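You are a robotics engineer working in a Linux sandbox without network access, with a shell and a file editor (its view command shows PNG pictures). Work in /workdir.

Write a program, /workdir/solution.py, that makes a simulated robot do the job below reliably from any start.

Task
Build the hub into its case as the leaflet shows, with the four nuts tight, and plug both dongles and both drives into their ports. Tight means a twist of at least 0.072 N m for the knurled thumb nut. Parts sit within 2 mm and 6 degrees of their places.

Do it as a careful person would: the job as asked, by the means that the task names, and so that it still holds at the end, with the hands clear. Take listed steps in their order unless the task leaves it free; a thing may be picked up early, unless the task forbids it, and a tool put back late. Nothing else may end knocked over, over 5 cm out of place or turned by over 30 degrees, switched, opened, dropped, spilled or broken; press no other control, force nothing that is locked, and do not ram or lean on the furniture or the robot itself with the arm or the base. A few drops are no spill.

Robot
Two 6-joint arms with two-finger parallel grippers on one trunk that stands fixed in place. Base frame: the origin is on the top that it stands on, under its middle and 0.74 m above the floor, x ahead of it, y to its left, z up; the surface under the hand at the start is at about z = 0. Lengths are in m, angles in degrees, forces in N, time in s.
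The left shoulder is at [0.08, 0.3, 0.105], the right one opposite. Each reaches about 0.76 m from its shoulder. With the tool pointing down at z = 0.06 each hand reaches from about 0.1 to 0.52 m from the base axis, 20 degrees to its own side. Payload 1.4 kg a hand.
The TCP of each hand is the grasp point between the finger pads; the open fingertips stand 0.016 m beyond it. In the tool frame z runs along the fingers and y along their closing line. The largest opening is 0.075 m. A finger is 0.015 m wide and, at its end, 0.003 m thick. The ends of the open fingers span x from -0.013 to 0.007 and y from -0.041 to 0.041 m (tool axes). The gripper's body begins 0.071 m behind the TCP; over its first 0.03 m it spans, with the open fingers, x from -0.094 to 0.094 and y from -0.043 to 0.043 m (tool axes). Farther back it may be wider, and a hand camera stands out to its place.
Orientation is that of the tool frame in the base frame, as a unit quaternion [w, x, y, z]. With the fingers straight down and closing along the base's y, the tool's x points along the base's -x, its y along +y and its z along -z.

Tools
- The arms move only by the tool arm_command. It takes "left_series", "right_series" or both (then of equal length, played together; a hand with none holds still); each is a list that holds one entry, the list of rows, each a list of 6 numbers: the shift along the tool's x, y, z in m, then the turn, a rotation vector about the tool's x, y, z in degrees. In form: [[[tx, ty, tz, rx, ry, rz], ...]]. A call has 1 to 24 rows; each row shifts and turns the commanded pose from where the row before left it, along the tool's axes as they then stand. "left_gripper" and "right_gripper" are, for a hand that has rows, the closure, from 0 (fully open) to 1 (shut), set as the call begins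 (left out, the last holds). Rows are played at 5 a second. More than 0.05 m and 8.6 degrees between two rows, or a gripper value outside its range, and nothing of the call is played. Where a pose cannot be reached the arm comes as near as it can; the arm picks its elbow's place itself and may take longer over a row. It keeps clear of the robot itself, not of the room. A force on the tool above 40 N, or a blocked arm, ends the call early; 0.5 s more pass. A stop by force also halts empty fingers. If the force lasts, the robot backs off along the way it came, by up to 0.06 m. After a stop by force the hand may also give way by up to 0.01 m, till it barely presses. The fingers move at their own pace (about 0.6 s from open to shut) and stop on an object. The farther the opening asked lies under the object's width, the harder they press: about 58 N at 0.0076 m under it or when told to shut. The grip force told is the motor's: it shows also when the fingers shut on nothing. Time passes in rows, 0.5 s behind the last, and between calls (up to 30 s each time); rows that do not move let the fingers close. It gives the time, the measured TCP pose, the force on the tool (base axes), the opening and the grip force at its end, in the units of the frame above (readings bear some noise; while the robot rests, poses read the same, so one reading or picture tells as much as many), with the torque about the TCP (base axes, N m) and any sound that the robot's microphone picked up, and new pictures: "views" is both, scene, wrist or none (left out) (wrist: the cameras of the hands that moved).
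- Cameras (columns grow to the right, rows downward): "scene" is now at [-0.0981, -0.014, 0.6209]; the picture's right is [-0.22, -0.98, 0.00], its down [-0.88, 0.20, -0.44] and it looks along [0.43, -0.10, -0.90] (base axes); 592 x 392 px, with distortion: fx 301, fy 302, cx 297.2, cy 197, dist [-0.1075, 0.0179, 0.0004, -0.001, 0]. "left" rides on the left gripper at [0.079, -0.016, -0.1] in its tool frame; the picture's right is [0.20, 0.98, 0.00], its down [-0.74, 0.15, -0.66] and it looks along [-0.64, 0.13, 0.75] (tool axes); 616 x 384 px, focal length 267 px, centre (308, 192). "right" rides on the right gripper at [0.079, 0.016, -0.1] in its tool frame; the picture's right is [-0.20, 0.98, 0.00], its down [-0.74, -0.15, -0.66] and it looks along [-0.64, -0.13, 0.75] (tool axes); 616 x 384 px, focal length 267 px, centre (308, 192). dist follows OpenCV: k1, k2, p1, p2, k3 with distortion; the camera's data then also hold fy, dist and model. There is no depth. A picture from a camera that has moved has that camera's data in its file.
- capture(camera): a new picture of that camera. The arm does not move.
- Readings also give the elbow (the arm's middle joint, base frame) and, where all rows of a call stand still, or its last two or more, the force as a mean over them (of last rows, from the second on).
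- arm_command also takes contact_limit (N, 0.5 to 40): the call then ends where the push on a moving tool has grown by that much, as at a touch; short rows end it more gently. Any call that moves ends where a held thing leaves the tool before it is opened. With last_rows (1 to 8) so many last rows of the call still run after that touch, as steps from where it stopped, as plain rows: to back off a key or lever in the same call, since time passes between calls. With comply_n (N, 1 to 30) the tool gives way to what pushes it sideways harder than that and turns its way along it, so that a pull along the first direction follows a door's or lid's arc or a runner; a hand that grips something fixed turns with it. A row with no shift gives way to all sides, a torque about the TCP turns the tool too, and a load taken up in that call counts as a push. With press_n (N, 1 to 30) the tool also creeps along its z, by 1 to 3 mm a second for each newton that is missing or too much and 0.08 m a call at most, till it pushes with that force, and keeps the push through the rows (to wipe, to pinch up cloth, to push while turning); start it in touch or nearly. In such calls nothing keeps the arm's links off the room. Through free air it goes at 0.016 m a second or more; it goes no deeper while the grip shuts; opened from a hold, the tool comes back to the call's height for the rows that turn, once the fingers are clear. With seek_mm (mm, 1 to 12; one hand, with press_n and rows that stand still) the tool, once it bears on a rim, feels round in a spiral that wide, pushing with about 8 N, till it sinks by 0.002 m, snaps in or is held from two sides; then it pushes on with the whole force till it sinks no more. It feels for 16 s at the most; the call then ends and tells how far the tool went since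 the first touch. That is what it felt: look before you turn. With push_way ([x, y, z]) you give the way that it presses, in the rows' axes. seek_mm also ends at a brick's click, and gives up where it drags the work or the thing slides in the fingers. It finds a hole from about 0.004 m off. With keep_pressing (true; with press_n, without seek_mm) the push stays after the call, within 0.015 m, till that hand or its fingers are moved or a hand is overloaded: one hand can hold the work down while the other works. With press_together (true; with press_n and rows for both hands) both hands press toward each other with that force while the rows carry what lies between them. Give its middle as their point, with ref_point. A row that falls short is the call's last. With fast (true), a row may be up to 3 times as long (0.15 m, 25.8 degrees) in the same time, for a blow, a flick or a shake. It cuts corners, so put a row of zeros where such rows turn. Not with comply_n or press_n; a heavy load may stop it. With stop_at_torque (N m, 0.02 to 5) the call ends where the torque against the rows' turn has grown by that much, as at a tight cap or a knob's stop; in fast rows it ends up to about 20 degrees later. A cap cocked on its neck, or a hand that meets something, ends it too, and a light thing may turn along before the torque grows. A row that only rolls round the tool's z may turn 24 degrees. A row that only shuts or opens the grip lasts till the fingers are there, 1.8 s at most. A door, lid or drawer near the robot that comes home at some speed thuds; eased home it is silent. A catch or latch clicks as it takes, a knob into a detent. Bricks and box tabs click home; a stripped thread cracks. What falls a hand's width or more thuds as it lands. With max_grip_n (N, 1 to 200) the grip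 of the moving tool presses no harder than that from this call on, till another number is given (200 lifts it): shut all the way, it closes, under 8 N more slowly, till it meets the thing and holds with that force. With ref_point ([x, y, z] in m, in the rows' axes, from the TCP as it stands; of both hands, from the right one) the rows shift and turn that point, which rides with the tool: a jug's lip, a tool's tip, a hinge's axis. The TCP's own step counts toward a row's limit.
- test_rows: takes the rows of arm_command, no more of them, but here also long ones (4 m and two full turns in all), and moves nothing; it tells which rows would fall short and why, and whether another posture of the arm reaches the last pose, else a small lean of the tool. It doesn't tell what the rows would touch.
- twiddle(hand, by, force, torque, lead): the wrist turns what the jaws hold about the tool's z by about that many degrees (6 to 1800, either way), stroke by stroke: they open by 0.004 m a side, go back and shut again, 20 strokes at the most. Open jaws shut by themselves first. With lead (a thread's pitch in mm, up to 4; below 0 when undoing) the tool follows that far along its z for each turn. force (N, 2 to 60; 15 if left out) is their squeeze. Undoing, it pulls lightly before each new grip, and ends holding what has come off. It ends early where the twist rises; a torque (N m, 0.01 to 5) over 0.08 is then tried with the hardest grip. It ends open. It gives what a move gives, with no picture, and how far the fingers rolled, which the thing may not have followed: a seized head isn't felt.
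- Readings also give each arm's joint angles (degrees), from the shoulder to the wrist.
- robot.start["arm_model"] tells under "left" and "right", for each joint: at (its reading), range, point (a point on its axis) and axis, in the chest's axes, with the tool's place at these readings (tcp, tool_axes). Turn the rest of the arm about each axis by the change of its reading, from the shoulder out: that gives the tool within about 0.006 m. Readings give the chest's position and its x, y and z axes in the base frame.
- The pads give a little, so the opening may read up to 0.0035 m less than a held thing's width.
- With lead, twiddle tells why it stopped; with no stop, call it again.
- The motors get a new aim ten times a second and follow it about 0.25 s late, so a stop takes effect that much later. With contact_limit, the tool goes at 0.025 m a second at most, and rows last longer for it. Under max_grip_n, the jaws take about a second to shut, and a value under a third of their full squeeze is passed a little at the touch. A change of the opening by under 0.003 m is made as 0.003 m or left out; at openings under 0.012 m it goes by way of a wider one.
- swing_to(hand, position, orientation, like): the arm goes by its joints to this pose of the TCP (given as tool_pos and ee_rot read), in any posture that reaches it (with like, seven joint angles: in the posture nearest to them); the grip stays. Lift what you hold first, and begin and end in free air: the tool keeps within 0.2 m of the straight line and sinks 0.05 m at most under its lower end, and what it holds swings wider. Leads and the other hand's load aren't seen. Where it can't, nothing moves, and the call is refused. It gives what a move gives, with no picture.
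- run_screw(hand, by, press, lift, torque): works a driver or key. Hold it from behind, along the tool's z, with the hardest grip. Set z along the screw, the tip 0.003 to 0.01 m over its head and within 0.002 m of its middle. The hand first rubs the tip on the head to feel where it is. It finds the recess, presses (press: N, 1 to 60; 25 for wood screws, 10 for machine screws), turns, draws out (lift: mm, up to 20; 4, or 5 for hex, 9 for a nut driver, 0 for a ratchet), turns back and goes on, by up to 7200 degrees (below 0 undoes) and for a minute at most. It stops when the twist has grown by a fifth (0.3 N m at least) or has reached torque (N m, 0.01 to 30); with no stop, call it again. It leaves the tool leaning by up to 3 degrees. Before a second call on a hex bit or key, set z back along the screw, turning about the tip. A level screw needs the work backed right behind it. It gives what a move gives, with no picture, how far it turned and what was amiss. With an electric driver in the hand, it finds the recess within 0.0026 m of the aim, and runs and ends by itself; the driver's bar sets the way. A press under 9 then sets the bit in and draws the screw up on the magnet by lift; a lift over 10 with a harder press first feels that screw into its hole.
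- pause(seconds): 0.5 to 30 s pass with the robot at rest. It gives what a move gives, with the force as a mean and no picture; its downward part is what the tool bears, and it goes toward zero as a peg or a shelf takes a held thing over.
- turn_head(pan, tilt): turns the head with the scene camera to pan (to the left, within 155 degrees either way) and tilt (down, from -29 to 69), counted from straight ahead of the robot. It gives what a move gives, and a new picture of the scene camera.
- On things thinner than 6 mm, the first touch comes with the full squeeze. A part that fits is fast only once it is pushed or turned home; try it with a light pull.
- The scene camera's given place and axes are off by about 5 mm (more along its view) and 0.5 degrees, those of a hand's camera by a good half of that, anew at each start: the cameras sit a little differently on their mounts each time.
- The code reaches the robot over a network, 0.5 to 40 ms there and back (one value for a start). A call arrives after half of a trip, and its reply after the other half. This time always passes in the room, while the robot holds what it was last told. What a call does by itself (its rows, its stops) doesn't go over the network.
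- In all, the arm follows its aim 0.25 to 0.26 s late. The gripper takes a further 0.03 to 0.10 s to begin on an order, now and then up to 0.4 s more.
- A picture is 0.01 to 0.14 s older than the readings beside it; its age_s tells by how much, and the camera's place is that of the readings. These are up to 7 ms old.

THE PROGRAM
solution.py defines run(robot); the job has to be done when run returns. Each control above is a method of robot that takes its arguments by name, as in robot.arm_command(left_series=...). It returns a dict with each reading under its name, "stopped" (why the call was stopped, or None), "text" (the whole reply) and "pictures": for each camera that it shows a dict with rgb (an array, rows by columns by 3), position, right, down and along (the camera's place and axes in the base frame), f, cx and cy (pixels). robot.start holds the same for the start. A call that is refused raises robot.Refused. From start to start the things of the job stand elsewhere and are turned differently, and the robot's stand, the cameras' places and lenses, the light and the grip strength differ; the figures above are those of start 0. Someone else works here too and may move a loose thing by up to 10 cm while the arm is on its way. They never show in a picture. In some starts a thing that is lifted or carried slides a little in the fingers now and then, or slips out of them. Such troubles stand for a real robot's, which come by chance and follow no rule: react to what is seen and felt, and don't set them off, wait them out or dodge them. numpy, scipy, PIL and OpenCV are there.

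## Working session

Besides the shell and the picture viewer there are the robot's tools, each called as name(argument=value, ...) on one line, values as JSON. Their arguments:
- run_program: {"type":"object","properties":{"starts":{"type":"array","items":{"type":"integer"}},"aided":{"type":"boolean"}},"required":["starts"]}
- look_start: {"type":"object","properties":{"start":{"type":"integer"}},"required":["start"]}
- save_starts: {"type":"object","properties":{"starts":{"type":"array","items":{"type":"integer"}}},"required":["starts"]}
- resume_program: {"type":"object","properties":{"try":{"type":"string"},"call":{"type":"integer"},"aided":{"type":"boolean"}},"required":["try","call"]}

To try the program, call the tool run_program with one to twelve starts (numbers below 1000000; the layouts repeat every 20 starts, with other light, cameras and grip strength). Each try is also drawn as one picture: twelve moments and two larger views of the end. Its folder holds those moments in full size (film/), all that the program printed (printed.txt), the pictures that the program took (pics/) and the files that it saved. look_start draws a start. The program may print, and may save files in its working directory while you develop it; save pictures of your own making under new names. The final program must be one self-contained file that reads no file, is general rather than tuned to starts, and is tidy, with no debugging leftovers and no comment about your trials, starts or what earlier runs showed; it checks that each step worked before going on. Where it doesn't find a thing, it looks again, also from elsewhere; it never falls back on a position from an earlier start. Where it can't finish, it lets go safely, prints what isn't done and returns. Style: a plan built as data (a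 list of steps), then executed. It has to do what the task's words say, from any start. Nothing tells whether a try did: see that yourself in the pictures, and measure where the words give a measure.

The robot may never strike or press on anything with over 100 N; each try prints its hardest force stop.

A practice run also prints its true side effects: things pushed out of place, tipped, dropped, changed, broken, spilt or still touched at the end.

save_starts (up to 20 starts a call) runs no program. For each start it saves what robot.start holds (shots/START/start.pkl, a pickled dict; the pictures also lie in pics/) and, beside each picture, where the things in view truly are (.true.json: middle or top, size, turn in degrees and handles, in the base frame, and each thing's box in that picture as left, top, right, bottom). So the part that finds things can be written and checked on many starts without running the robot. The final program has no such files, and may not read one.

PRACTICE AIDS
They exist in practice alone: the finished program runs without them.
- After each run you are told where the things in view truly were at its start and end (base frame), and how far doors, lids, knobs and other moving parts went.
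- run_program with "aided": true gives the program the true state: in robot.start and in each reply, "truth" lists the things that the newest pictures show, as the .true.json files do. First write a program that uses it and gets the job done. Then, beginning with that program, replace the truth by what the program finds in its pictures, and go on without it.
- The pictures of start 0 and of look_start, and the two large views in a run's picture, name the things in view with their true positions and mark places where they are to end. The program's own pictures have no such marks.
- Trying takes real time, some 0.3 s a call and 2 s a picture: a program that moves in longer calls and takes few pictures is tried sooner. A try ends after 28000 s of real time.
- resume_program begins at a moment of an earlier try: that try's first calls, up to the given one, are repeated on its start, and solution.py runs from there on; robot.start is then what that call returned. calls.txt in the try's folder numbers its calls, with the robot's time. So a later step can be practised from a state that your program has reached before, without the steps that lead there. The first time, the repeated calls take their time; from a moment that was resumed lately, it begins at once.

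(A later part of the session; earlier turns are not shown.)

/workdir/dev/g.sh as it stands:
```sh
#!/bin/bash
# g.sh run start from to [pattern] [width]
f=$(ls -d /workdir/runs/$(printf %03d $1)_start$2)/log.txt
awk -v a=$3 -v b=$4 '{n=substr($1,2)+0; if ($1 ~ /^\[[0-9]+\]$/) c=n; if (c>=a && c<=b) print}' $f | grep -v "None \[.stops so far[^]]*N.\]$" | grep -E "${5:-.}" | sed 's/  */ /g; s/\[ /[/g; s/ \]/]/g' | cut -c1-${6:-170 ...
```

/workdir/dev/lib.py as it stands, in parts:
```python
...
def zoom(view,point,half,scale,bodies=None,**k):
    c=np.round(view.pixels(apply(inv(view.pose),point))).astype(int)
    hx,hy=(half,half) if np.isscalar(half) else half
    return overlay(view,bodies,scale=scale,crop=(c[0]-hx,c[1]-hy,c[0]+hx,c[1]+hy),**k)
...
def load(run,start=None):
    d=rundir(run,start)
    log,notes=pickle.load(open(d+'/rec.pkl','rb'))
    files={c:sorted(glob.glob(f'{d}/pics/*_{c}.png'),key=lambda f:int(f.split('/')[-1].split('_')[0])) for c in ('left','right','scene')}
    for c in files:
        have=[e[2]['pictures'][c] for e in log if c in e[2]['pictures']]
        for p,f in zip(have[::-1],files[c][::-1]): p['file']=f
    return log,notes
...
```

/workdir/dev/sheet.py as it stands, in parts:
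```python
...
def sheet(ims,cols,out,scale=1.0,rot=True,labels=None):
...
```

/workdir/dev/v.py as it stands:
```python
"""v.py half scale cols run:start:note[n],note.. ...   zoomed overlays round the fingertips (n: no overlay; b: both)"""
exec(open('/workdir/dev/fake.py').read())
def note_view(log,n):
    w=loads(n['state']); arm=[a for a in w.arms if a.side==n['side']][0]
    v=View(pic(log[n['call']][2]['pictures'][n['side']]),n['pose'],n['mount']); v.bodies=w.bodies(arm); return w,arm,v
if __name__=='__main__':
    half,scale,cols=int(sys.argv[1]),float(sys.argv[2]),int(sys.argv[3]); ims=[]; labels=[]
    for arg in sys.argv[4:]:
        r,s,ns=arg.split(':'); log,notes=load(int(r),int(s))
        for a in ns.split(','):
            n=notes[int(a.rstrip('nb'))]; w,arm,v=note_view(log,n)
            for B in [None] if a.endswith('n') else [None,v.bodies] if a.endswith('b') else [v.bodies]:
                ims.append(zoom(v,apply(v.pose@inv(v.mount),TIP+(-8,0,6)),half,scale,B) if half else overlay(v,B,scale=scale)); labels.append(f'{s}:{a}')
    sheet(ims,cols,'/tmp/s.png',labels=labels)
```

```bash
cd /workdir && cat src/60_moves.py src/50_bench.py src/90_run.py
```

```text
# ---------------------------------------------------------------- choosing grasps

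TILTS = np.array([-38, -30, -20, -10, -5, 0, 2.5, 5, 10, 15, 20, 25, 30, 34, 38])
YAWS = np.arange(0, 360, 15)
GAP = 4.0                   # between an open finger and the part
STEADY = 22                 # a round part rights itself from this many degrees
BENT = 48                   # with its elbow straighter than this an arm sways, and takes a small part too roughly for fitting it
# How far off its middle, how far askew and how much higher up a part may be taken, as a rule and where it lies in a corner.
PROPER = (0, -2, 2, -3.5, 3.5), (0,), (0,)
CRAMPED = (0, -2, 2, -3.5, 3.5, -5, 5, -9, 9), (0, -10, 10, -20, 20, -32, 32, -45, 45), (0, 1.6)


def is_upright(part):
    return lean_of(part.pose) < 20


def lowest(poses, points):
    return apply(poses, points)[..., 2].min(-1)


def is_pegged(part):
    return part.kind.is_round and lowest(part.pose, part.kind.points) > MAT + 3


def rested(kind, poses):
    """The poses into which parts of this kind would settle from these, and by how many degrees they turn for that."""
    axes = poses[:, :3, 2] * np.where(kind.flips & (poses[:, 2:3, 2] < 0), -1, 1)
    leans = np.degrees(np.arccos(np.clip(axes[:, 2], -1, 1)))
    nearest = np.abs(leans[:, None] - kind.rests).argmin(1)
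    yaws = heading(axes) + 90 if kind.is_round else heading(poses[:, :3, 0])
    places = shift(*poses[:, :2, 3].T, ground_at(poses[:, :3, 3]) + kind.heights[nearest])
    return places @ spin(z=yaws) @ spin(x=kind.rests[nearest]), np.abs(leans - kind.rests[nearest])


def at_rest(kind, pose):
    return Part(kind, rested(kind, pose[None])[0][0])


def tumbles(poses):
    """How often a resting part has to be tipped over till it stands upright."""
    return np.ceil((lean_of(poses) - 20) / 90)


def pinches(part, skews):
    """For each width that level jaws can close on, the yaws of the tool at which they do."""
    if part.kind.is_round and abs(part.pose[2, 2]) > 0.9:
        # A spacer binds least on its peg when it is taken askew to the board.
        return [(part.kind.widths[0], YAWS[YAWS % 45 > 0] if is_pegged(part) else YAWS)]
    return [(width, heading(part.pose[:3, axis]) + np.add(*grid((-90, 90), skews)))
            for axis, width in part.kind.widths.items() if abs(part.pose[2, axis]) < 0.2]


def grasps(part, yaws, tilts, offsets=0.0, raises=0.0):
    """The tool's poses for pinching the part, that far off its middle and that much above the proper depth."""
    middle, (sine, cosine) = part.pose[:3, 3], (np.sin(np.radians(tilts)), np.cos(np.radians(tilts)))
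    depth = min(part.kind.depth if is_upright(part) else 4.5, middle[2] - ground_at(middle) - 0.9) - raises
    tools = (frame(pos=middle) @ spin(z=yaws) @ shift(x=offsets) @ attitude(0, tilts)
             @ shift(-3 * sine, 0, (depth - 2.5 * np.abs(sine)) / cosine - TIP[2]))
    return shift(z=np.maximum(0, ground_at(middle) + 0.6 - lowest(tools, FINGER))) @ tools


def tilt_of(tools):
    return np.degrees(np.arctan2(-tools[..., 2, 0], -tools[..., 2, 2]))


class Move:
    """One way of taking a part: the arm, the tool's pose on the part, the part's width there, and where the part goes."""

    def __init__(self, arm, part, grasp, width, goal, merit):
        self.arm, self.part, self.grasp, self.width, self.goal, self.merit = arm, part, grasp, width, goal, merit


def best_of(moves):
    return max((move for move in moves if move and np.isfinite(move.merit)), key=lambda move: move.merit, default=None)


class Planner:
    """Rates the ways in which the arms can move one part, or could if it lay elsewhere."""

    def __init__(self, bench, part):
        self.arms, self.failed = bench.arms, bench.failed
        self.terrains = [bench.terrain(margin, without=part) for margin in (0.5, 2, 5)]
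        self.guard = bench.guard(10)

    def rate(self, arm, tools, width, back=6 * UP, care=1.0):
        """How good the tool's poses are for the joints and the fingers; minus infinity where they won't do.

        An arm is the stiffer and the more exact the less it reaches out; `care` tells how much that counts.
        """
        leeway = np.minimum(arm.leeway(tools), arm.leeway(frame(pos=back) @ tools)).min(1)
        reach = np.linalg.norm(tools[:, :2, 3] - arm.foot[:2], axis=1)
        merits = np.where(leeway > LEEWAY, 0.1 * np.minimum(leeway, 12) - care * (reach / 300) ** 2, -np.inf)
        merits -= 0.002 * np.abs(arm.joints_for(tools)[:, 5])
        for failed in self.failed:
            merits -= 5 * np.exp(-np.linalg.norm((tools - failed)[:, :3] / (0.7, 0.7, 0.7, 40), axis=(1, 2)) ** 2)
        points, fits = np.vstack([hand_points(width + 2 * GAP), hand_points(width + 1)[:2 * len(FINGER_POINTS)]]), np.isfinite(merits)
        fits[fits] = self.guard.room(tools[fits], PALM_POINTS) > 0
        for terrain, loss in zip(self.terrains, (np.inf, 4, 1.5)):
            fits[fits] = terrain.room(tools[fits], points) > 0.3
            merits[~fits] -= loss
        return merits

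    def picks(self, part, choices=PROPER):
        """For each arm and width, the grasps that it can take the part with, and their merits."""
        offsets, skews, raises = choices
        for arm, (width, yaws) in itertools.product(self.arms, pinches(part, skews)):
            yaws, tilts, aside, higher = grid(yaws, TILTS, offsets, raises)
            tools = grasps(part, yaws, tilts, aside, higher)
            across, core = (apply(inv(tools) @ part.pose, points) for points in (part.kind.points, part.kind.core))
            bite = np.minimum(TIP[2] - core[..., 2], 5.5 - np.abs(core[..., 0])).max(1)
            merits = self.rate(arm, tools, width) - 0.8 * np.abs(aside) - 3 * higher - np.ptp(across[..., 1], axis=1) + width
            merits -= np.where(bite > 1.2, 2 * np.maximum(2.2 - bite, 0), np.inf) + 0.1 * part.kind.is_round * np.maximum(tilts - 20, 0)
            sight = np.linspace(TIP, arm.mount[:3, 3], 30)[2:]
            merits -= 3 * (self.terrains[0].room(tools, sight) < 0)
            keep = np.isfinite(merits)
            if keep.any():
                yield arm, width, inv(part.pose) @ tools[keep], merits[keep]

    def to_seat(self, part, seat, back, liking):
        """The best move straight to the seat, which the part enters from `back`. `liking` rates the tool's poses there."""
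        moves, seats = [], seat @ spin(z=YAWS if part.kind.is_round else [0])
        for arm, width, holds, merits in self.picks(part) if is_upright(part) else []:
            merits = np.where((arm.joints_for(part.pose @ holds)[:, 2] > BENT) | (part.kind in (HUB, COVER)), merits, -np.inf)
            pick, way = grid(range(len(holds)), range(len(seats)))
            tools = seats[way] @ holds[pick]
            merits = merits[pick] + liking(arm, tools)
            # Of the grasps that put the tool in the same pose at the seat, only the best one is worth rating.
            order = np.argsort(-merits)
            some = order[np.unique(np.round(tools[order].reshape(-1, 16), 2) + 0.0, axis=0, return_index=True)[1]]
            merits = merits[some] + self.rate(arm, shift(z=1.2) @ tools[some], width, back, care=2.5)
            k = some[merits.argmax()]
            moves.append(Move(arm, part, holds[pick[k]], width, seats[way[k]], merits.max()))
        return best_of(moves)

    def to_ground(self, part, spot, picks=None):
        """For each arm and each way its hand may face, the move to the spot that leaves the part most nearly upright."""
        moves, kind = [], part.kind
        for arm, width, holds, merits in picks or self.picks(part):
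            turned = attitude(0, TILTS)[:, None] @ inv(holds)
            settled, turns = rested(kind, turned.reshape(-1, 4, 4))
            losses = 20 * tumbles(settled) + np.where(turns > (STEADY if kind.is_round else 6), 100 if picks else np.inf, 0) + 0.15 * turns
            merits = merits - losses.reshape(len(TILTS), -1) - 0.02 * np.abs(TILTS[:, None] - 10)
            holds, turned, merits = holds[merits.argmax(1)], turned[np.arange(len(TILTS)), merits.argmax(1)], merits.max(1)
            turned[:, :3, 3] = 0
            under = np.minimum(lowest(turned, kind.points), lowest(turned @ holds, FINGER_POINTS) - 0.5)
            for yaw in YAWS[::2]:
                goals = frame(pos=spot) @ spin(z=yaw) @ shift(z=-under) @ turned
                rated = np.where(self.terrains[2].room(goals, kind.points) > -1, merits + self.rate(arm, goals @ holds, width), -np.inf)
                moves.append(Move(arm, part, holds[rated.argmax()], width, goals[rated.argmax()], rated.max()))
        return sorted((move for move in moves if np.isfinite(move.merit)), key=lambda move: -move.merit)

    def stopover(self, part, spots, *seating):
        """A move to one of the spots, from which the part can go on to its seat or be tipped nearer to upright."""
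        for spot in spots:
            moves = self.to_ground(part, spot)[:12 if part.kind.is_round else None]
            for move in moves:
                laid = at_rest(part.kind, move.goal)
                if is_upright(laid):
                    further = self.to_seat(laid, *seating)
                else:
                    further = best_of(other for other in self.to_ground(laid, spot)
                                      if tumbles(at_rest(part.kind, other.goal).pose) < tumbles(laid.pose))
                move.merit += further.merit if further else -np.inf
                if further and part.kind.is_round and is_upright(laid):
                    return move
            if best_of(moves):
                return best_of(moves)
        return None


# ---------------------------------------------------------------- the bench

HEADROOM = 15.0     # between a travelling hand, or its load, and what is under it


class Terrain:
    """The height of what stands on the bench, on a 1 mm grid, with everything widened by a margin."""

    CORNER, SIZE = np.array([-450, -650]), np.array([800, 1300])

    def __init__(self, bodies, margin):
        self.heights = np.zeros(self.SIZE[::-1], np.float32)
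        pieces = [apply(body.pose, solid.points) for body in bodies for solid in body.solids]
        for points in sorted(pieces, key=lambda points: points[:, 2].max()):
            outline = cv2.convexHull(np.round(8 * (points[:, :2] - self.CORNER)).astype(np.int32))
            cv2.fillConvexPoly(self.heights, outline, points[:, 2].max(), shift=3)
            cv2.polylines(self.heights, [outline], True, points[:, 2].max(), round(2 * margin), shift=3)
        leaflet = 1.96 * (np.arange(self.SIZE[0]) + self.CORNER[0] - BOARD[0] - 15 + margin)
        np.maximum(self.heights, leaflet.astype(np.float32), out=self.heights)

    def room(self, poses, points):
        """For each pose, how high the lowest of the points stays above what is under it."""
        if len(poses) > 200:
            return np.concatenate([self.room(some, points) for some in np.array_split(poses, len(poses) // 100)])
        placed = apply(poses, points)
        cells = np.clip(placed[..., :2] - self.CORNER + 0.5, 0, self.SIZE - 1).astype(int)
        return (placed[..., 2] - self.heights[cells[..., 1], cells[..., 0]]).min(-1)


def ground_at(point):
    return np.where(np.all(np.abs(point[..., :2]) < BOARD, axis=-1), MAT, 0.0)


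class Bench:
    """What is known of the board, the parts and the arms; it looks, and moves the arms through free air."""

    def __init__(self, robot):
        self.robot = robot
        self.table = Body([box((-2000, 2000), (-2000, 2000), (-9, 0), TABLE, sharp=False)])
        self.board, self.case = make_board(), make_case()
        self.loose = [Part(kind, pose) for kind, pose in STANDS]
        self.attempted, self.failed = None, []      # the tool's latest goal, and those at which something went wrong
        self.dice = np.random.default_rng(1)
        base = self.find_base()
        self.arms = [Arm(robot, side, base) for side in ('left', 'right')]
        self.arms[1].mate, self.arms[0].mate = self.arms
        self.plates = Body([box((15, 106), (195 * b, 410 * b), (0, 4), BLACK, sharp=False) for b in SIGNS], base)

    def find_base(self):
        """Where the robot stands in the world frame, from the green mat as the scene camera sees it."""
        turned = (self.robot.turn_head(pan=pan, tilt=62) for pan in (0, 25, -25))
        for reply in itertools.chain([self.robot.start], turned):
            view, marks = View(reply['pictures']['scene']), [self.board, self.case]
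            tones = tone(cv2.GaussianBlur(view.rgb, (0, 0), 1))
            green = np.all((tones - np.median(tones, axis=(0, 1)))[..., 1:] < (-0.13, 0), axis=-1)
            _, labels, stats, _ = cv2.connectedComponentsWithStats(np.uint8(green))
            places = view.on_level(np.indices(view.size).T, MAT)[..., :2].astype(np.float32)
            for label in 1 + np.argsort(-stats[1:, cv2.CC_STAT_AREA])[:3]:
                middle, _, angle = cv2.minAreaRect(places[labels == label])
                view.pose = inv(shift(*middle) @ spin(z=(angle + 45) % 90 - 45)) @ view.given
                if Fit(view, [self.table] + marks, marks, {view: (5, 5, 8, 0.4, 0.4, 1)}, (6, 4, 3, 2), gap=1).share > 0.4:
                    base = view.pose @ inv(view.given)
                    level = spin(z=heading(base[:3, 0]))
                    return frame(level[:3, :3], -apply(level, inv(base)[:3, 3]) * (1, 1, 0))
        raise Trouble('the board is not in view')

    def bodies(self, arm):
        return [self.table, self.plates, self.board, self.case] + self.loose + fingers(arm.width) + [arm.load] * bool(arm.load)

    def terrain(self, margin, without=None, mast=58):
        """The kit, the robot's mast, and room for whatever lies on the table further out."""
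        mast = Body([prism(ring(mast, count=12), 0, 900, BLACK)], self.arms[0].base)
        aside = Body([box((-200, 300), (b * near, b * 700), (0, height), TABLE) for b in SIGNS for near, height in ((295, 65), (460, 145))])
        board = Body([box(*np.outer(BOARD - inset, SIGNS), (0, top), WOOD) for inset, top in ((0, 8), (1.5, 9.5))] + self.board.solids[1:])
        return Terrain([self.plates, board, self.case, mast, aside] + [part for part in self.loose if part is not without], margin)

    def guard(self, margin):
        """The room about the case that the gripper's body keeps out of."""
        return Terrain([Body(self.case.solids, shift(z=8) @ self.case.pose)], margin)

    def look(self, arm, strained=False):
        """Takes a picture with the hand's camera, and corrects by it where the case is and, unless it is strained, the arm."""
        view = arm.capture()
        view.bodies = self.bodies(arm)
        marks = [self.board, self.case] + [part for part in self.loose if part.kind not in (NUT, LONG, HUB)]
        usual, tries = arm.doubt, []
        for slid in (1.5 * strained, 6, 25):    # how far the board may have slid
            arm.doubt = usual.copy()
            arm.unsettle(slid, strained)
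            spread = arm.camera_spread()[0]
            sharp = np.linalg.norm(spread.T * (1, 1, 1, 3, 3, 3)) < 2.5
            self.case.pose = CASE
            fit = Fit(view, view.bodies, marks, {view: spread, self.case: (0.4, 0.4, 0, 0, 0, 0.7)}, search=() if sharp else (4, 2, 1))
            fit.undo()
            tries.append((fit.share - 0.08 * len(tries), fit, arm.doubt))
            if fit.share > 0.62 or len(fit.good) < 250:
                break
        _, fit, arm.doubt = max(tries, key=lambda each: each[0])
        view.placed = fit.share > 0.4
        fit.put(fit.values * view.placed)
        if view.placed and not strained:
            arm.learn(fit)
        else:
            arm.doubt = usual
        return view

    def travel(self, arm, goal, width=None):
        """Takes the hand up, over all that is in its way, and down to the goal. The other hand makes way."""
        if not arm.mate.parked:
            self.park(arm.mate)
        arm.parked, self.attempted = False, goal
        self.fly(arm, goal, width)

    def park(self, arm):
        self.fly(arm, frame(pos=arm.foot * (1, 1, 0)) @ spin(z=40 * arm.sign) @ shift(250, 0, 190) @ attitude(0, 25))
        arm.parked = True

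    def route(self, arm, goal, points):
        """Poses that lead over all that is in the way; if the mast is, they swing out from it."""
        terrain, guard = self.terrain(8, mast=46), self.guard(17)
        count = int(max(np.linalg.norm(arm.miss(goal)) / 20, np.abs(arm.joints_for(goal) - arm.joints).max() / 6)) + 2
        for detour in (0, 3, 6):
            swing = np.pad(np.full(count, 20.0 * detour), detour, 'linear_ramp')
            poses = shift(x=swing) @ arm.between(goal, np.pad(np.linspace(0, 1, count), detour, 'edge'))
            outward = 2 * np.maximum(6 - arm.leeway(poses[1:-1])[:, 6:7], 0) * unit((poses[1:-1, :3, 3] - arm.foot) * (1, 1, 0))
            poses[1:-1, :3, 3] += outward
            for _ in range(2):
                heights = apply(poses, TIP)[:, 2]
                lacking = np.maximum(0, np.maximum(HEADROOM - terrain.room(poses, points), -guard.room(poses, PALM_POINTS)))
                lacking[[0, -1]] *= lacking[[0, -1]] < 250
                wanted = heights + lacking
                wanted = np.max([wanted, np.r_[wanted[1:], 0], np.r_[0, wanted[:-1]]], 0)
                wanted = np.minimum(np.maximum.accumulate(wanted), np.maximum.accumulate(wanted[::-1])[::-1])
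                if wanted.max() > 250:
                    break
                poses = arm.eased(shift(z=wanted - heights) @ poses)
            else:
                return [poses[0], *poses, poses[-1], goal]
        raise Trouble('there is no way for the hand')

    def fly(self, arm, goal, width=None):
        """Goes to the goal by its route. The jaws take the new width only once they are clear of everything."""
        changes = width is not None and abs(width - arm.width) > 1
        widths = np.linspace(arm.width, width, 3) if changes else [arm.width]
        points = np.vstack([hand_points(each) for each in widths])
        if arm.load:
            points = np.vstack([points, apply(arm.load.pose, arm.load.kind.points)])
        poses = np.array(self.route(arm, goal, points))
        try:
            if changes:
                arm.follow(poses[:1])
            arm.follow(poses[int(changes):], width=width)
        except Trouble:
            if not arm.has_lost_load:
                arm.follow(poses[np.linalg.norm(arm.miss(poses), axis=1).argmin()::-1][1:5])
            raise
        off = twist_of(inv(arm.read) @ arm.command)
        if np.linalg.norm(off[:3]) > 5 or np.linalg.norm(off[3:]) > 1.2:
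            arm.restart()

    def viewpoints(self, arm, spots, lowest):
        """Poses over the bench that the arm can take, how well each shows each of the spots, and from what direction."""
        low, high = np.maximum(spots[:, :2].min(0) - 120, (-230, -300)), np.minimum(spots[:, :2].max(0) + 120, (170, 300))
        x, y, z, yaw, tilt, roll = self.dice.uniform((*low, lowest, -180, -40, -20), (*high, 135, 180, 30, 20), (4000, 6)).T
        poses = shift(x, y, z) @ attitude(yaw, tilt) @ spin(x=roll) @ frame(pos=-TIP)
        poses = poses[arm.leeway(poses).min(1) > 6]
        poses = poses[self.terrain(25).room(poses, hand_points(0)[::5]) > 25]
        cameras = poses @ arm.mount
        seen, lines = apply(inv(cameras), spots), unit(cameras[:, None, :3, 3] - spots)
        across, down = np.moveaxis(seen[..., :2] / np.maximum(seen[..., 2:], 1), -1, 0)
        free = (np.abs(across) < 1.05) & (np.abs(down) < 0.65) & (np.abs(across) > 0.8 * down + 0.25)
        nearness = np.interp(np.linalg.norm(seen, axis=-1), (110, 240, 380), (1.4, 0.7, 0))
        return poses, free * np.clip((lines[..., 2] - 0.45) / 0.3, 0, 1) * nearness, lines

    def tour(self, spots, interest, count, lowest=35):
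        """Views from one place after another, each of which shows much of the spots, and from a new side."""
        options = {arm: self.viewpoints(arm, spots, lowest) for arm in self.arms}
        for _ in range(count):
            gains = {arm: worth @ interest * (0.6 if arm.parked else 1) for arm, (_, worth, _) in options.items()}
            arm = max(gains, key=lambda arm: gains[arm].max(initial=-1))
            pose, shown, line = (field[gains[arm].argmax()].copy() for field in options[arm])
            for _, worth, lines in options.values():
                worth *= 1 - np.minimum(shown / 0.6, 1) * (0.75 + 0.24 * np.exp(4 * ((lines * line).sum(-1) - 1)))
            with contextlib.suppress(Trouble):
                self.travel(arm, pose, width=0)
                yield self.look(arm)

    def get_bearings(self, arm):
        """Learns the arm's errors from the board's middle, seen from several sides."""
        arm.find_mount()
        poses, worth, _ = self.viewpoints(arm, triple(*grid(np.linspace(-60, 60, 4), np.linspace(-140, 140, 7), 20)), 105)
        worth, joints, placed = worth.mean(1), arm.joints_for(poses), 0
        for _ in range(7):
            best = worth.argmax()
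            self.travel(arm, poses[best], width=0)
            placed += self.look(arm).placed
            if placed == 4:
                return
            worth *= np.clip(np.linalg.norm((joints - joints[best]) / (40, 60, 60, 40, 40, 120), axis=1), 0, 1)
        raise Trouble(f'the {arm.side} hand does not find the board')


# ---------------------------------------------------------------- the job


def port(kind, side, end):
    """The seat of a plug in the port on the left (1) or right (-1) side, at the far (1) or near (-1) end."""
    return shift(11.85 * end, (39 - SOCKET + kind.front) * side, 12.45) @ spin(z=-90 * side)


# Each step: the skill, the part, and its seat in the frame of the case bottom's top face.
PLAN = ([('stack', SHORT, shift(x, y, 4)) for x, y in POSTS]
        + [('stack', HUB, shift(z=8.8))]
        + [('stack', LONG, shift(x, y, 15.6)) for x, y in POSTS]
        + [('stack', COVER, shift(z=23.1))]
        + [('screw', NUT, shift(x, y, 29.1)) for x, y in POSTS]
        + [('plug_in', kind, port(kind, side, end))
           for kind, side, end in ((DONGLE, 1, -1), (DONGLE, -1, 1), (RED_DRIVE, 1, 1), (BLUE_DRIVE, -1, -1))])


def run(robot):
    worker, left = None, list(PLAN)
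    try:
        worker = Worker(robot)
        worker.prepare()
        while left:
            worker.carry_out(*left[0])
            del left[0]
    except Exception as trouble:
        print(f'Stopped: {trouble}.')
        print('Not done:', ', '.join(f'{skill} {kind.name}' for skill, kind, _ in left))
    if worker:
        worker.finish()
```

```bash
cd /workdir && cat src/30_view.py src/00_head.py; cat dev/fake.py dev/harness.py
```

```text
# ---------------------------------------------------------------- pictures


def tone(rgb):
    """Log brightness and two log colour ratios: their differences do not depend on the light."""
    logs = np.log(np.asarray(rgb, np.float32) + 12)
    return np.stack([logs.mean(-1), logs[..., 0] - logs[..., 1], logs[..., 2] - logs[..., 1]], -1)


GAMMA = 2.0
TONE_TRUST = 1 / np.array([0.3, 0.12, 0.12]) ** 2


class Outline:
    """Points on the visible edges of bodies, each with the change of tone expected across it."""

    def __init__(self, owner, points, along, contrast, side):
        self.owner, self.points, self.along, self.contrast, self.side = owner, points, along, contrast, side

    def pick(self, keep):
        return Outline(*(field[keep] for field in (self.owner, self.points, self.along, self.contrast, self.side)))


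class View:
    """One picture, with the camera's pose in the world and (for a hand camera) on its tool."""

    def __init__(self, picture, pose=None, mount=None):
        self.rgb = np.asarray(picture['rgb'], np.float32)
        self.size = np.array(self.rgb.shape[1::-1])
        self.focal = np.array([picture['f'], picture.get('fy', picture['f'])])
        self.centre = np.array([picture['cx'], picture['cy']]) - 0.5
        if np.any(picture.get('dist', 0)):
            lens = np.array([[self.focal[0], 0, self.centre[0]], [0, self.focal[1], self.centre[1]], [0, 0, 1]])
            self.rgb = cv2.undistort(self.rgb, lens, np.array(picture['dist'], float))
        axes = Rotation.from_matrix(np.c_[picture['right'], picture['down'], picture['along']]).as_matrix()
        self.given = frame(axes, 1000 * np.array(picture['position']))
        self.pose = self.given if pose is None else pose
        self.mount, self.placed, self.bodies = mount, False, []

    def relative(self, body):
        return inv(self.mount if body.held else self.pose) @ body.pose

    def pixels(self, points):
        return points[..., :2] / np.maximum(points[..., 2:], 1e-3) * self.focal + self.centre

    def rays(self, pixels):
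        return np.concatenate([(pixels - self.centre) / self.focal, np.ones(pixels.shape[:-1] + (1,))], -1)

    def on_level(self, pixels, height):
        """Where the pixels' rays meet a level plane."""
        rays = self.rays(pixels) @ self.pose[:3, :3].T
        return self.pose[:3, 3] + rays * (height - self.pose[2, 3]) / np.minimum(rays[..., 2:], -1e-6)

    def inside(self, pixels, margin=0):
        return np.all((pixels >= margin) & (pixels <= self.size - 1 - margin), axis=-1)

    def sample(self, pixels, image=None):
        pixels = pixels.astype(np.float32)
        image = self.rgb if image is None else image
        return cv2.remap(image, pixels[..., 0], pixels[..., 1], cv2.INTER_LINEAR, borderMode=cv2.BORDER_REPLICATE)

    def cast(self, bodies, pixels):
        """Depth, colour and index of the body that the model shows at each pixel."""
        depth, colour, owner = np.full(len(pixels), np.inf), np.zeros((len(pixels), 3)), np.full(len(pixels), -1)
        rays, (u, v) = self.rays(pixels), pixels.T.copy()
        for index, body in enumerate(bodies):
            pose = self.relative(body)
            origin = inv(pose)[:3, 3]
            for solid in body.solids:
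                corners = apply(pose, solid.points)
                if corners[:, 2].max() < 1:
                    continue
                near = np.arange(len(pixels))
                if corners[:, 2].min() > 1:
                    spots = self.pixels(corners)
                    (left, top), (right, bottom) = spots.min(0), spots.max(0)
                    near = np.flatnonzero((u >= left) & (u <= right) & (v >= top) & (v <= bottom))
                if len(near):
                    found, paint = solid.cast(origin, rays[near] @ pose[:3, :3])
                    nearer = found < depth[near]
                    near = near[nearer]
                    depth[near], colour[near], owner[near] = found[nearer], paint[nearer], index
        return depth, colour, owner

    def outline(self, bodies, wanted, spacing=3.0, gap=2.0):
        """The edges of the `wanted` bodies that should show clearly, given all `bodies`."""
        parts = []
        for index, body in enumerate(bodies):
            if body not in wanted:
                continue
            pose = self.relative(body)
            origin = inv(pose)[:3, 3]
            ends = []
            for solid in body.solids:
                if solid.sharp:
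                    front = (solid.planes[:, :3] @ origin + solid.planes[:, 3] > 0)[solid.sides]
                    ends.append(solid.ends[(front[:, 0] != front[:, 1]) | (front.all(1) & solid.painted)])
            if not ends:
                continue
            ends = np.concatenate(ends)
            along = ends[:, 1] - ends[:, 0]
            cuts = np.ceil(np.linalg.norm(along, axis=1) / 12).astype(int)
            edge = np.repeat(np.arange(len(ends)), cuts)
            along = along[edge] / cuts[edge, None]
            first = ends[edge, 0] + along * (np.arange(len(edge)) - (np.cumsum(cuts) - cuts)[edge])[:, None]
            a, b = apply(pose, first), apply(pose, first + along)
            length = np.linalg.norm(self.pixels(a) - self.pixels(b), axis=1)
            length *= (np.minimum(a[:, 2], b[:, 2]) > 15) & self.inside(self.pixels((a + b) / 2), -40)
            total = np.cumsum(length)
            marks = np.arange(spacing / 2, total[-1], spacing)
            edge = np.searchsorted(total, marks)
            points = first[edge] + along[edge] * (1 - (total[edge] - marks) / length[edge])[:, None]
            parts.append((np.full(len(edge), index), points, unit(along[edge])))
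        if not parts:
            parts = [(np.zeros(0, int), np.zeros((0, 3)), np.zeros((0, 3)))]
        owner, points, along = (np.concatenate(field) for field in zip(*parts))
        line = Outline(owner, points, along, np.zeros((len(owner), 3)), np.ones(len(owner)))
        spots, normals, placed = self.place(bodies, line)
        offsets = np.array([-gap, -0.3, 0.3, gap])
        probes = spots[:, None] + offsets[:, None] * normals[:, None]
        depth, colour, _ = self.cast(bodies, probes.reshape(-1, 2))
        depth, colour = depth.reshape(-1, 4) - placed[:, 2:], colour.reshape(-1, 4, 3)
        line.contrast = tone(colour[:, 2]) - tone(colour[:, 1])
        line.side = np.where(np.abs(depth[:, 1]) < np.abs(depth[:, 2]), 1.0, -1.0)
        seen = (depth[:, 1:3].min(1) > -1.5) & (np.abs(depth[:, 1:3]).min(1) < 2.5) & np.isfinite(depth).all(1)
        clean = np.all((colour[:, 0] == colour[:, 1]) & (colour[:, 2] == colour[:, 3]), axis=1)
        return line.pick(seen & clean & (line.contrast ** 2 @ TONE_TRUST > 1.35) & self.inside(spots, 3))

    def place(self, bodies, line):
        """Where the outline's points fall in the picture, the normals there, and the points in camera axes."""
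        poses = np.array([self.relative(body) for body in bodies])[line.owner]
        points = np.einsum('nij,nj->ni', poses[:, :3, :3], line.points) + poses[:, :3, 3]
        spots = self.pixels(points)
        tangent = unit(self.pixels(points + 0.1 * np.einsum('nij,nj->ni', poses[:, :3, :3], line.along)) - spots)
        return spots, tangent[:, ::-1] * (1, -1), points

    def edges(self, spots, normals, contrast, reach):
        """How far along each normal the expected edge lies, and how clear it is (0 to 1)."""
        if not len(spots):
            return np.zeros(0), np.zeros(0)
        steps = np.arange(-reach - 3, reach + 3.01, 0.5)
        probes = spots[:, None] + steps[:, None] * normals[:, None]
        aside = (normals[:, ::-1] * (0.7, -0.7))[:, None]
        profile = (self.sample(probes - aside) + self.sample(probes + aside)) / 2
        tones = tone(profile)
        change = tones[:, 8:-4] - tones[:, 4:-8]
        match = np.einsum('nsk,nk->ns', change, contrast * TONE_TRUST) / (contrast ** 2 @ TONE_TRUST)[:, None]
        peak = np.zeros(match.shape, bool)
        peak[:, 1:-1] = (match[:, 1:-1] >= match[:, :-2]) & (match[:, 1:-1] > match[:, 2:])
        merit = np.clip(match, 0, 0.6) * peak * np.exp(-0.5 * (steps[6:-6] / reach) ** 2)
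        best, rows = merit.argmax(1), np.arange(len(spots))
        window = np.maximum(profile[rows[:, None], best[:, None] + np.arange(2, 11)], 0) ** GAMMA
        slope = np.einsum('nsk,nk->ns', np.diff(window, axis=1), window[:, -2] - window[:, 1])
        slope = np.maximum(slope - 0.2 * slope.max(1, keepdims=True), 0) + 1e-9
        offset = steps[best + 6] + slope @ np.arange(-1.75, 2, 0.5) / slope.sum(1)
        clear = np.clip(match[rows, best] * peak[rows, best] / 0.3 - 0.4, 0, 1)
        return offset, clear * self.inside(spots + offset[:, None] * normals, 2)

    def agreement(self, spots, normals, contrast, blur):
        """How well the picture shows the expected edges at spots (trials by points), up to 1 for each."""
        tones = tone(cv2.GaussianBlur(self.rgb, (0, 0), blur))
        change = self.sample(spots + 1.7 * blur * normals, tones) - self.sample(spots - 1.7 * blur * normals, tones)
        match = np.einsum('tnk,nk->tn', change, contrast * TONE_TRUST) / (contrast ** 2 @ TONE_TRUST)
        return np.clip(match / 0.6, -0.3, 1) * self.inside(spots, 2)


class Fit:
    """Moves the view or bodies until the outlines of the `wanted` bodies lie on the edges in the picture.

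    `free` maps each thing that may move to how far it may be off: six deviations along and about its own
    axes, or several mixtures of these as columns. `values` holds the moves found, in units of these deviations.
    """

    def __init__(self, view, bodies, wanted, free, reaches=(3, 2, 1.5), search=(), spacing=3.0, gap=1.5):
        self.view, self.bodies, self.wanted, self.gap = view, bodies, wanted, gap
        self.poses = {thing: thing.pose for thing in free}
        self.roots = [spread if np.ndim(spread) == 2 else np.diag(spread)[:, np.flatnonzero(spread)] for spread in free.values()]
        self.values = np.zeros(sum(root.shape[1] for root in self.roots))
        if search:
            self.search(search)
        for reach in reaches:
            self.refine(reach, spacing)

    def put(self, values):
        first = 0
        for (thing, pose), root in zip(self.poses.items(), self.roots):
            thing.pose = pose @ twist(root @ values[first:first + root.shape[1]])
            first += root.shape[1]

    def undo(self):
        self.put(0 * self.values)

    def linearise(self, spacing):
        """The outline, its spots and normals in the picture, and how the spots move with the values."""
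        line = self.view.outline(self.bodies, self.wanted, spacing, self.gap)
        spots, normals, _ = self.view.place(self.bodies, line)
        slopes = np.zeros((len(self.values),) + spots.shape)
        for k, nudge in enumerate(0.01 * np.eye(len(self.values))):
            self.put(self.values + nudge)
            slopes[k] = (self.view.place(self.bodies, line)[0] - spots) / 0.01
        self.put(self.values)
        return line, spots, normals, slopes

    def search(self, blurs, trials=3000):
        """Tries many values, ever closer round the best ones, on ever sharper pictures."""
        line, spots, normals, slopes = self.linearise(2.0)
        if not len(spots):
            return
        some = slice(None, None, len(spots) // 150 + 1)
        spots, normals, contrast, slopes = spots[some], normals[some], line.contrast[some], slopes[:, some]
        effect, ways = np.linalg.eigh(np.einsum('ank,bnk->ab', slopes, slopes) / len(spots))
        dice, best, stride = np.random.default_rng(0), np.zeros((1, len(effect))), np.full(len(effect), 1.3)
        for blur in blurs:
            tried = best[dice.integers(len(best), size=trials)] + (dice.normal(size=(trials, len(effect))) * stride) @ ways.T
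            tried = np.vstack([best, tried])
            score = self.view.agreement(spots + np.tensordot(tried, slopes, 1), normals, contrast, blur).mean(1)
            best = tried[np.argsort(0.004 * (tried ** 2).sum(1) - score)[:12]]
            stride = np.minimum(0.5, 0.6 * blur / np.sqrt(np.abs(effect) + 1e-9))
        self.values = best[0]
        self.put(self.values)

    def refine(self, reach, spacing):
        line, spots, normals, slopes = self.linearise(spacing)
        offset, clear = self.view.edges(spots, normals, line.contrast, reach)
        slopes = np.einsum('ank,nk->na', slopes, normals)
        step = np.zeros(len(self.values))
        for scale in np.geomspace(reach, max(reach / 4, 0.45), 6):
            weight = clear / (1 + ((offset - slopes @ step) / scale) ** 2) ** 2 / 0.5 ** 2 * spacing / 3
            information = (slopes.T * weight) @ slopes + np.eye(len(step))
            step = np.linalg.solve(information, (slopes.T * weight) @ offset - self.values)
        self.values, self.covariance = self.values + step, np.linalg.inv(information)
        self.put(self.values)
        self.owner, self.good = line.owner, (np.abs(offset - slopes @ step) < 0.8) & (clear > 0.3)
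        self.share = self.good.sum() / (len(self.good) + 3)
        self.holds = self.share >= min(0.4, 0.2 + 20 / (len(self.good) + 3))


import contextlib
import copy
import functools
import itertools

import cv2
import numpy as np
from scipy.spatial import ConvexHull
from scipy.spatial.transform import Rotation

# Lengths are in mm and angles in degrees, except in the calls to the robot. The world frame lies on the
# table under the middle of the kit's board, with x away from the robot, y to the left and z up.


class Trouble(Exception):
    """A step did not go as planned."""


# ---------------------------------------------------------------- poses

UP = np.array([0.0, 0.0, 1.0])
SIGNS = (-1, 1)


def frame(rot=np.eye(3), pos=(0, 0, 0)):
    """A pose as a 4 x 4 matrix; like most helpers here it also works on stacks."""
    pose = np.zeros(np.broadcast_shapes(np.shape(rot)[:-2], np.shape(pos)[:-1]) + (4, 4))
    pose[..., :3, :3], pose[..., :3, 3], pose[..., 3, 3] = rot, pos, 1
    return pose


def triple(x, y, z):
    return np.stack(np.broadcast_arrays(x, y, z), -1).astype(float)


def turn(vector):
    vector = np.array(vector, float)
    return Rotation.from_rotvec(vector.reshape(-1, 3), degrees=True).as_matrix().reshape(vector.shape + (3,))


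def shift(x=0.0, y=0.0, z=0.0):
    return frame(pos=triple(x, y, z))


def spin(x=0.0, y=0.0, z=0.0):
    return frame(turn(triple(x, y, z)))


def inv(pose):
    back = np.swapaxes(pose[..., :3, :3], -1, -2)
    return frame(back, -(back @ pose[..., :3, 3:])[..., 0])


def apply(pose, points):
    """The points as the pose places them (for a stack of poses: one set for each)."""
    points = np.asarray(points, float)
    return points @ np.swapaxes(pose[..., :3, :3], -1, -2) + (pose[..., :3, 3] if points.ndim == 1 else pose[..., None, :3, 3])


def twist(change):
    """The pose for three shifts and a rotation vector."""
    change = np.asarray(change, float)
    return frame(turn(change[..., 3:]), change[..., :3])


def twist_of(pose):
    return np.concatenate([pose[..., :3, 3], Rotation.from_matrix(pose[..., :3, :3]).as_rotvec(degrees=True)], -1)


def unit(vector):
    return vector / (np.linalg.norm(vector, axis=-1, keepdims=True) + 1e-12)


def heading(vector):
    return np.degrees(np.arctan2(vector[..., 1], vector[..., 0]))


def angle_about(axis, first, second):
    """The turn about the axis that brings the first vector nearest to the second."""
    level = (first * second).sum(-1) - (first * axis).sum(-1) * (second * axis).sum(-1)
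    return np.degrees(np.arctan2((np.cross(first, second) * axis).sum(-1), level))


def lean_of(pose):
    return np.degrees(np.arccos(np.clip(pose[..., 2, 2], -1, 1)))


def grid(*values):
    """Every combination of the values, as one flat array for each."""
    return [column.ravel() for column in np.meshgrid(*values, indexing='ij')]


exec(open('/workdir/dev/lib.py').read()); exec(open('/workdir/dev/harness.py').read())
class Fake: pass
def bench(s):
    r=Fake(); r.start=pickle.load(open(f'/workdir/shots/{s}/start.pkl','rb')); return Worker(r)


# ================================================================ development harness
import pickle as _pk, io as _io, base64 as _b64, zlib as _zl, time as _time, traceback as _tb
np.set_printoptions(precision=2, suppress=True, linewidth=200)
_G = globals()
_NAMES = ['Solid', 'Body', 'Part', 'Kind', 'Arm', 'Chain', 'Bench', 'Worker', 'View', 'Move', 'SHORT', 'LONG', 'NUT', 'HUB', 'COVER', 'DONGLE', 'RED_DRIVE', 'BLUE_DRIVE']
def _table():
    t = {n: _G[n] for n in _NAMES}
    for n in _NAMES[10:]: t[n + '.s'] = _G[n].solids
    for s in SIGNS: t['F%d' % s] = FINGERS[s]
    return t
def dumps(obj):
    ids = {id(v): k for k, v in _table().items()}
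    class P(_pk.Pickler):
        def persistent_id(s, o):
            if type(o).__name__ in ('Rec', 'Fake'): return 'robot'
            return ids.get(id(o))
    f = _io.BytesIO(); P(f).dump(obj); return _zl.compress(f.getvalue())
def loads(data, robot=None):
    t = dict(_table(), robot=robot)
    class U(_pk.Unpickler):
        def persistent_load(s, k): return t[k]
    w = U(_io.BytesIO(_zl.decompress(data))).load(); [a.__dict__.setdefault(k, v) for a in w.arms for k, v in dict(mate=w.arms[a is w.arms[0]], push=np.zeros(3), heard='', sign=1 if a.side == 'left' else -1).items()]; return w
class Rec:
    def __init__(s, robot):
        s._r = robot; s.start = robot.start; s.Refused = robot.Refused
        s.log = [('start', {}, s._slim(robot.start))]; s.notes = []; s.lines = []; s.base = 0
    def _slim(s, r):
        d = dict(r); d['pictures'] = {k: {a: b for a, b in p.items() if a != 'rgb'} for k, p in r.get('pictures', {}).items()}
        return d
    def __getattr__(s, name):
        f = getattr(s._r, name)
        def g(**k):
            r = f(**k); s.log.append((name, k, s._slim(r)))
            odd = [f'{key}: {r[key]}' for key in r if not key.startswith(('left_', 'right_', 'chest', 'head', 'left joints', 'right joints')) and key not in ('text', 'pictures', 'truth', 'clock', 'stopped', 'taken', 'stops so far')]
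            if odd or r.get('stopped'): say('   !', name, r.get('stopped'), odd)
            return r
        return g
    def save(s):
        _pk.dump((s.log, s.notes), open('rec.pkl', 'wb')); open('log.txt', 'w').write('\n'.join(s.lines) + '\n')
REC = None
def say(*a):
    if REC is not None: REC.lines.append(f'[{REC.base + len(REC.log) - 1}] ' + ' '.join(str(round(float(x), 2)) if isinstance(x, (float, np.floating)) else str(x) for x in a))
def wrap(cls, name, before=None, after=None):
    if not hasattr(cls, name): return
    f = getattr(cls, name)
    def g(self, *a, **k):
        if REC is None: return f(self, *a, **k)
        if before: before(self, *a, **k)
        try: r = f(self, *a, **k)
        except Trouble as e:
            if not getattr(e, 'told', 0): say('  TROUBLE in', name, ':', e); e.told = 1
            raise
        if after: after(self, r, *a, **k)
        return r
    setattr(cls, name, g)
LAST = {}
def _fit_done(self, r, view, bodies, wanted, free, *a, **k):
    LAST['fit'] = self
wrap(Fit, '__init__', after=_fit_done)
def _moved(fit):
    return ' '.join(str(twist_of(inv(p) @ t.pose)) for t, p in fit.poses.items())
def snap(self, arm, view, tag):
    last = max(i for i, e in enumerate(REC.log) if arm.side in e[2]['pictures'])
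    REC.notes.append(dict(tag=tag, call=last, side=arm.side, pose=view.pose, mount=view.mount, state=dumps(self)))
def _looked(self, view, arm, *a, **k):
    f = LAST['fit']; say('    look', arm.side, 'note', len(REC.notes), 'placed' if view.placed else 'NOT PLACED', 'share', f.share, 'n', len(f.good), _moved(f)); snap(self, arm, view, 'look')
wrap(Bench, 'look', after=_looked)
_locate = locate
def locate(view, part, *a):
    f = _locate(view, part, *a)
    import sys
    if REC is not None and sys._getframe(1).f_code.co_name in ('lies_as_known', 'confirm'):
        self = sys._getframe(1 + (sys._getframe(1).f_code.co_name == 'lies_as_known')).f_locals['self']; arm = [a for a in self.arms if a.mount is view.mount][0]
        say('    locate', part.kind.name, 'note', len(REC.notes), 'share', f.share, 'n', len(f.good), part.pose[:3, 3], _moved(f))
        keep = self.loose; self.loose = keep + [part] * (part not in keep); snap(self, arm, view, 'locate'); self.loose = keep
    return f
def _loaded(self, r, arm, view, *a, **k):
    f = r; say('    load', 'note', len(REC.notes), 'share', f.share, 'n', len(f.good), arm.load and arm.load.pose[:3, 3], _moved(f)); snap(self, arm, view, 'load')
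wrap(Worker, 'check_load', after=_loaded)
def _yt(T): return np.array([heading(-T[:3, 0]), np.degrees(np.arctan2(-T[2, 0], -T[2, 2]))])
wrap(Worker, 'pick', before=lambda s, m: say('  pick', m.part.kind.name, m.arm.side, m.part.pose[:3, 3], 'lean', lean_of(m.part.pose), 'yaw,tilt', _yt(m.part.pose @ m.grasp), '->', m.goal[:3, 3], _yt(m.goal @ m.grasp), 'merit', m.merit))
wrap(Arm, 'approach', after=lambda s, r, goal, *a, **k: say('    approached', s.miss(goal), 'trim', s.trim))
wrap(Arm, 'grip', after=lambda s, r, w, *a, **k: say('    grip', w, s.width, REC.log[-1][2][s.side + '_finger_force']))
wrap(Arm, 'find_mount', after=lambda s, r: say('  mount', s.side, s.mount[:3, 3], LAST['fit'].share))
wrap(Bench, 'get_bearings', after=lambda s, r, arm: say('  errors', arm.errors[:24]))
for _n in ('fly', 'put_down', 'stack', 'screw', 'plug_in', 'fetch', 'stopover', 'find', 'pick', 'clear_hands'): wrap(Worker, _n)
RESUME = None
def checkpoint(worker, index):
    say('CHECKPOINT', index); open(f'state_{index}_{REC.base + len(REC.log) - 1}.bin', 'wb').write(dumps(worker))
def dev_run(robot):
    if RESUME:
        first, REC.base, data = RESUME; worker = loads(_b64.b64decode(data), robot); first = FIRST or first
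    else:
        first = 0; worker = Worker(robot); worker.prepare()
    say('MISSING', [k.name for k, _ in worker.missing])
    try:
        for index, step in list(enumerate(PLAN))[first:STOP]:
            checkpoint(worker, index); say('STEP', index, step[0], step[1].name, step[2][:3, 3])
            worker.carry_out(*step)
        checkpoint(worker, STOP or 18)
    finally:
        if STOP is None: worker.finish()
STOP = FIRST = None
def run(robot):
    global REC
    REC = Rec(robot); t = _time.process_time()
    try: dev_run(REC)
    except Trouble as e: say('ENDED', e)
    except Exception: say(_tb.format_exc()[-900:])
    say('cpu', _time.process_time() - t); REC.save(); print('\n'.join([l for l in REC.lines if 'RETRY' in l or 'ENDED' in l or 'Error' in l or 'MISSING [\'' in l][-6:] + [l for l in REC.lines if 'STEP' in l][-1:])[-600:])
```

```bash
cd /workdir && cp -r src old/src_045 && ls runs | tail -15 && dev/g.sh 45 215 0 2000 'identify|STEP|RETRY|ENDED|MISSING' 150 | head -70; OMP_NUM_THREADS=1 python - <<'E'
exec(open('/workdir/dev/v.py').read().split("if __name__")[0])
log,notes=load(45,215)
ims=[];labels=[]
for k in (18,19,20,138,139,140):
    w,arm,v=note_view(log,notes[k])
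    ims.append(zoom(v,np.array([-157,-122,6.]),24,7,None)); labels.append(str(k))
sheet(ims,3,'/tmp/s.png',labels=labels)
E
```

```text
043_start204
043_start210
044_start200
045_start212
045_start213
045_start214
045_start215
045_start216
045_start217
045_start218
045_start219
045_start220
045_start221
045_start222
045_start223
[49] identify long spacer [-81.18 -23.86 16.25] 1.06 0.0 [-79. -22.75 16.25] 0.0
[56] identify long spacer [-199.57 -42.26 6.05] 1.0 0.0 [-193.45 -40.48 6.05] 0.0
[63] identify long spacer [-119.23 -48.35 16.25] 1.2 0.0 [-116.17 -47.1 16.25] 0.0
[69] identify long spacer [-159.86 -122.66 6.05] 0.55
[78] identify nut [72.12 -75.16 14.75] 0.55
[91] identify nut [18.73 284.58 4.55] 0.55
[98] identify nut [34.08 201.37 14.75] 1.06 0.0 [31.7 199.84 14.75] 0.0
[108] identify nut [-43.32 54.88 14.75] 1.06 0.0 [-42.58 55.74 14.75] 0.0
[114] identify nut [-12.68 -55.19 14.75] 1.1 0.0 [-12.74 -51.8 14.75] 0.0
[126] identify nut [-41.34 283.79 4.55] 0.55
[143] identify nut [14.64 -44.83 14.75] 0.99 0.0 [10.9 -44.44 14.75] 0.0
[173] MISSING ['long spacer']
[173] STEP 0 stack short spacer [-23.4 -23.4 4.]
[194] STEP 1 stack short spacer [-23.4 23.4 4.]
[221] STEP 2 stack short spacer [23.4 -23.4 4.]
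[246] STEP 3 stack short spacer [23.4 23.4 4.]
[271] STEP 4 stack hub [0. 0. 8.8]
[293] STEP 5 stack long spacer [-23.4 -23.4 15.6]
[324] STEP 6 stack long spacer [-23.4 23.4 15.6]
[344] STEP 7 stack long spacer [23.4 -23.4 15.6]
[373] STEP 8 stack long spacer [23.4 23.4 15.6]
[384] identify long spacer [-158.46 -124.81 6.05] 0.55
[437] RETRY the long spacer is not to be found
[452] identify long spacer [-157.42 -122.73 6.05] 0.55
[507] identify long spacer [157. 207.77 6.05] 0.55
[514] identify long spacer [157.21 181.72 6.05] 0.55
[522] identify long spacer [156.53 60.4 6.05] 0.55
[529] identify long spacer [156.77 146.43 6.05] 0.55
[537] identify long spacer [156.91 156.44 6.05] 0.55
[544] identify long spacer [157.36 134.04 6.05] 0.55
[560] identify long spacer [-155.55 -121.27 6.05] 0.55
[609] RETRY the long spacer is not to be found
[622] identify long spacer [-159.7 -121.9 6.05] 0.55
[687] identify long spacer [-158.4 -121.45 6.05] 0.55
[734] RETRY the long spacer is not to be found
[745] identify long spacer [-157.44 -122.28 6.05] 0.55
[796] identify long spacer [36.47 -236.03 6.05] 0.55
[822] identify long spacer [-31.7 264.75 6.05] 0.55
[830] identify long spacer [-159.83 -123.48 6.05] 0.55
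[883] RETRY the long spacer is not to be found
[906] identify long spacer [-157.72 -123.11 6.05] 0.55
[961] identify long spacer [-159.19 -120.94 6.05] 0.55
[1014] RETRY the long spacer is not to be found
[1033] identify long spacer [-159.26 -121.02 6.05] 0.55
[1097] identify long spacer [-158.84 -122.88 6.05] 0.55
[1155] RETRY the long spacer is not to be found
[1170] identify long spacer [-157.33 -123.44 6.05] 0.55
[1239] identify long spacer [-157.91 -121.99 6.05] 0.55
[1297] RETRY the long spacer is not to be found
[1302] ENDED the long spacer is not to be found
```

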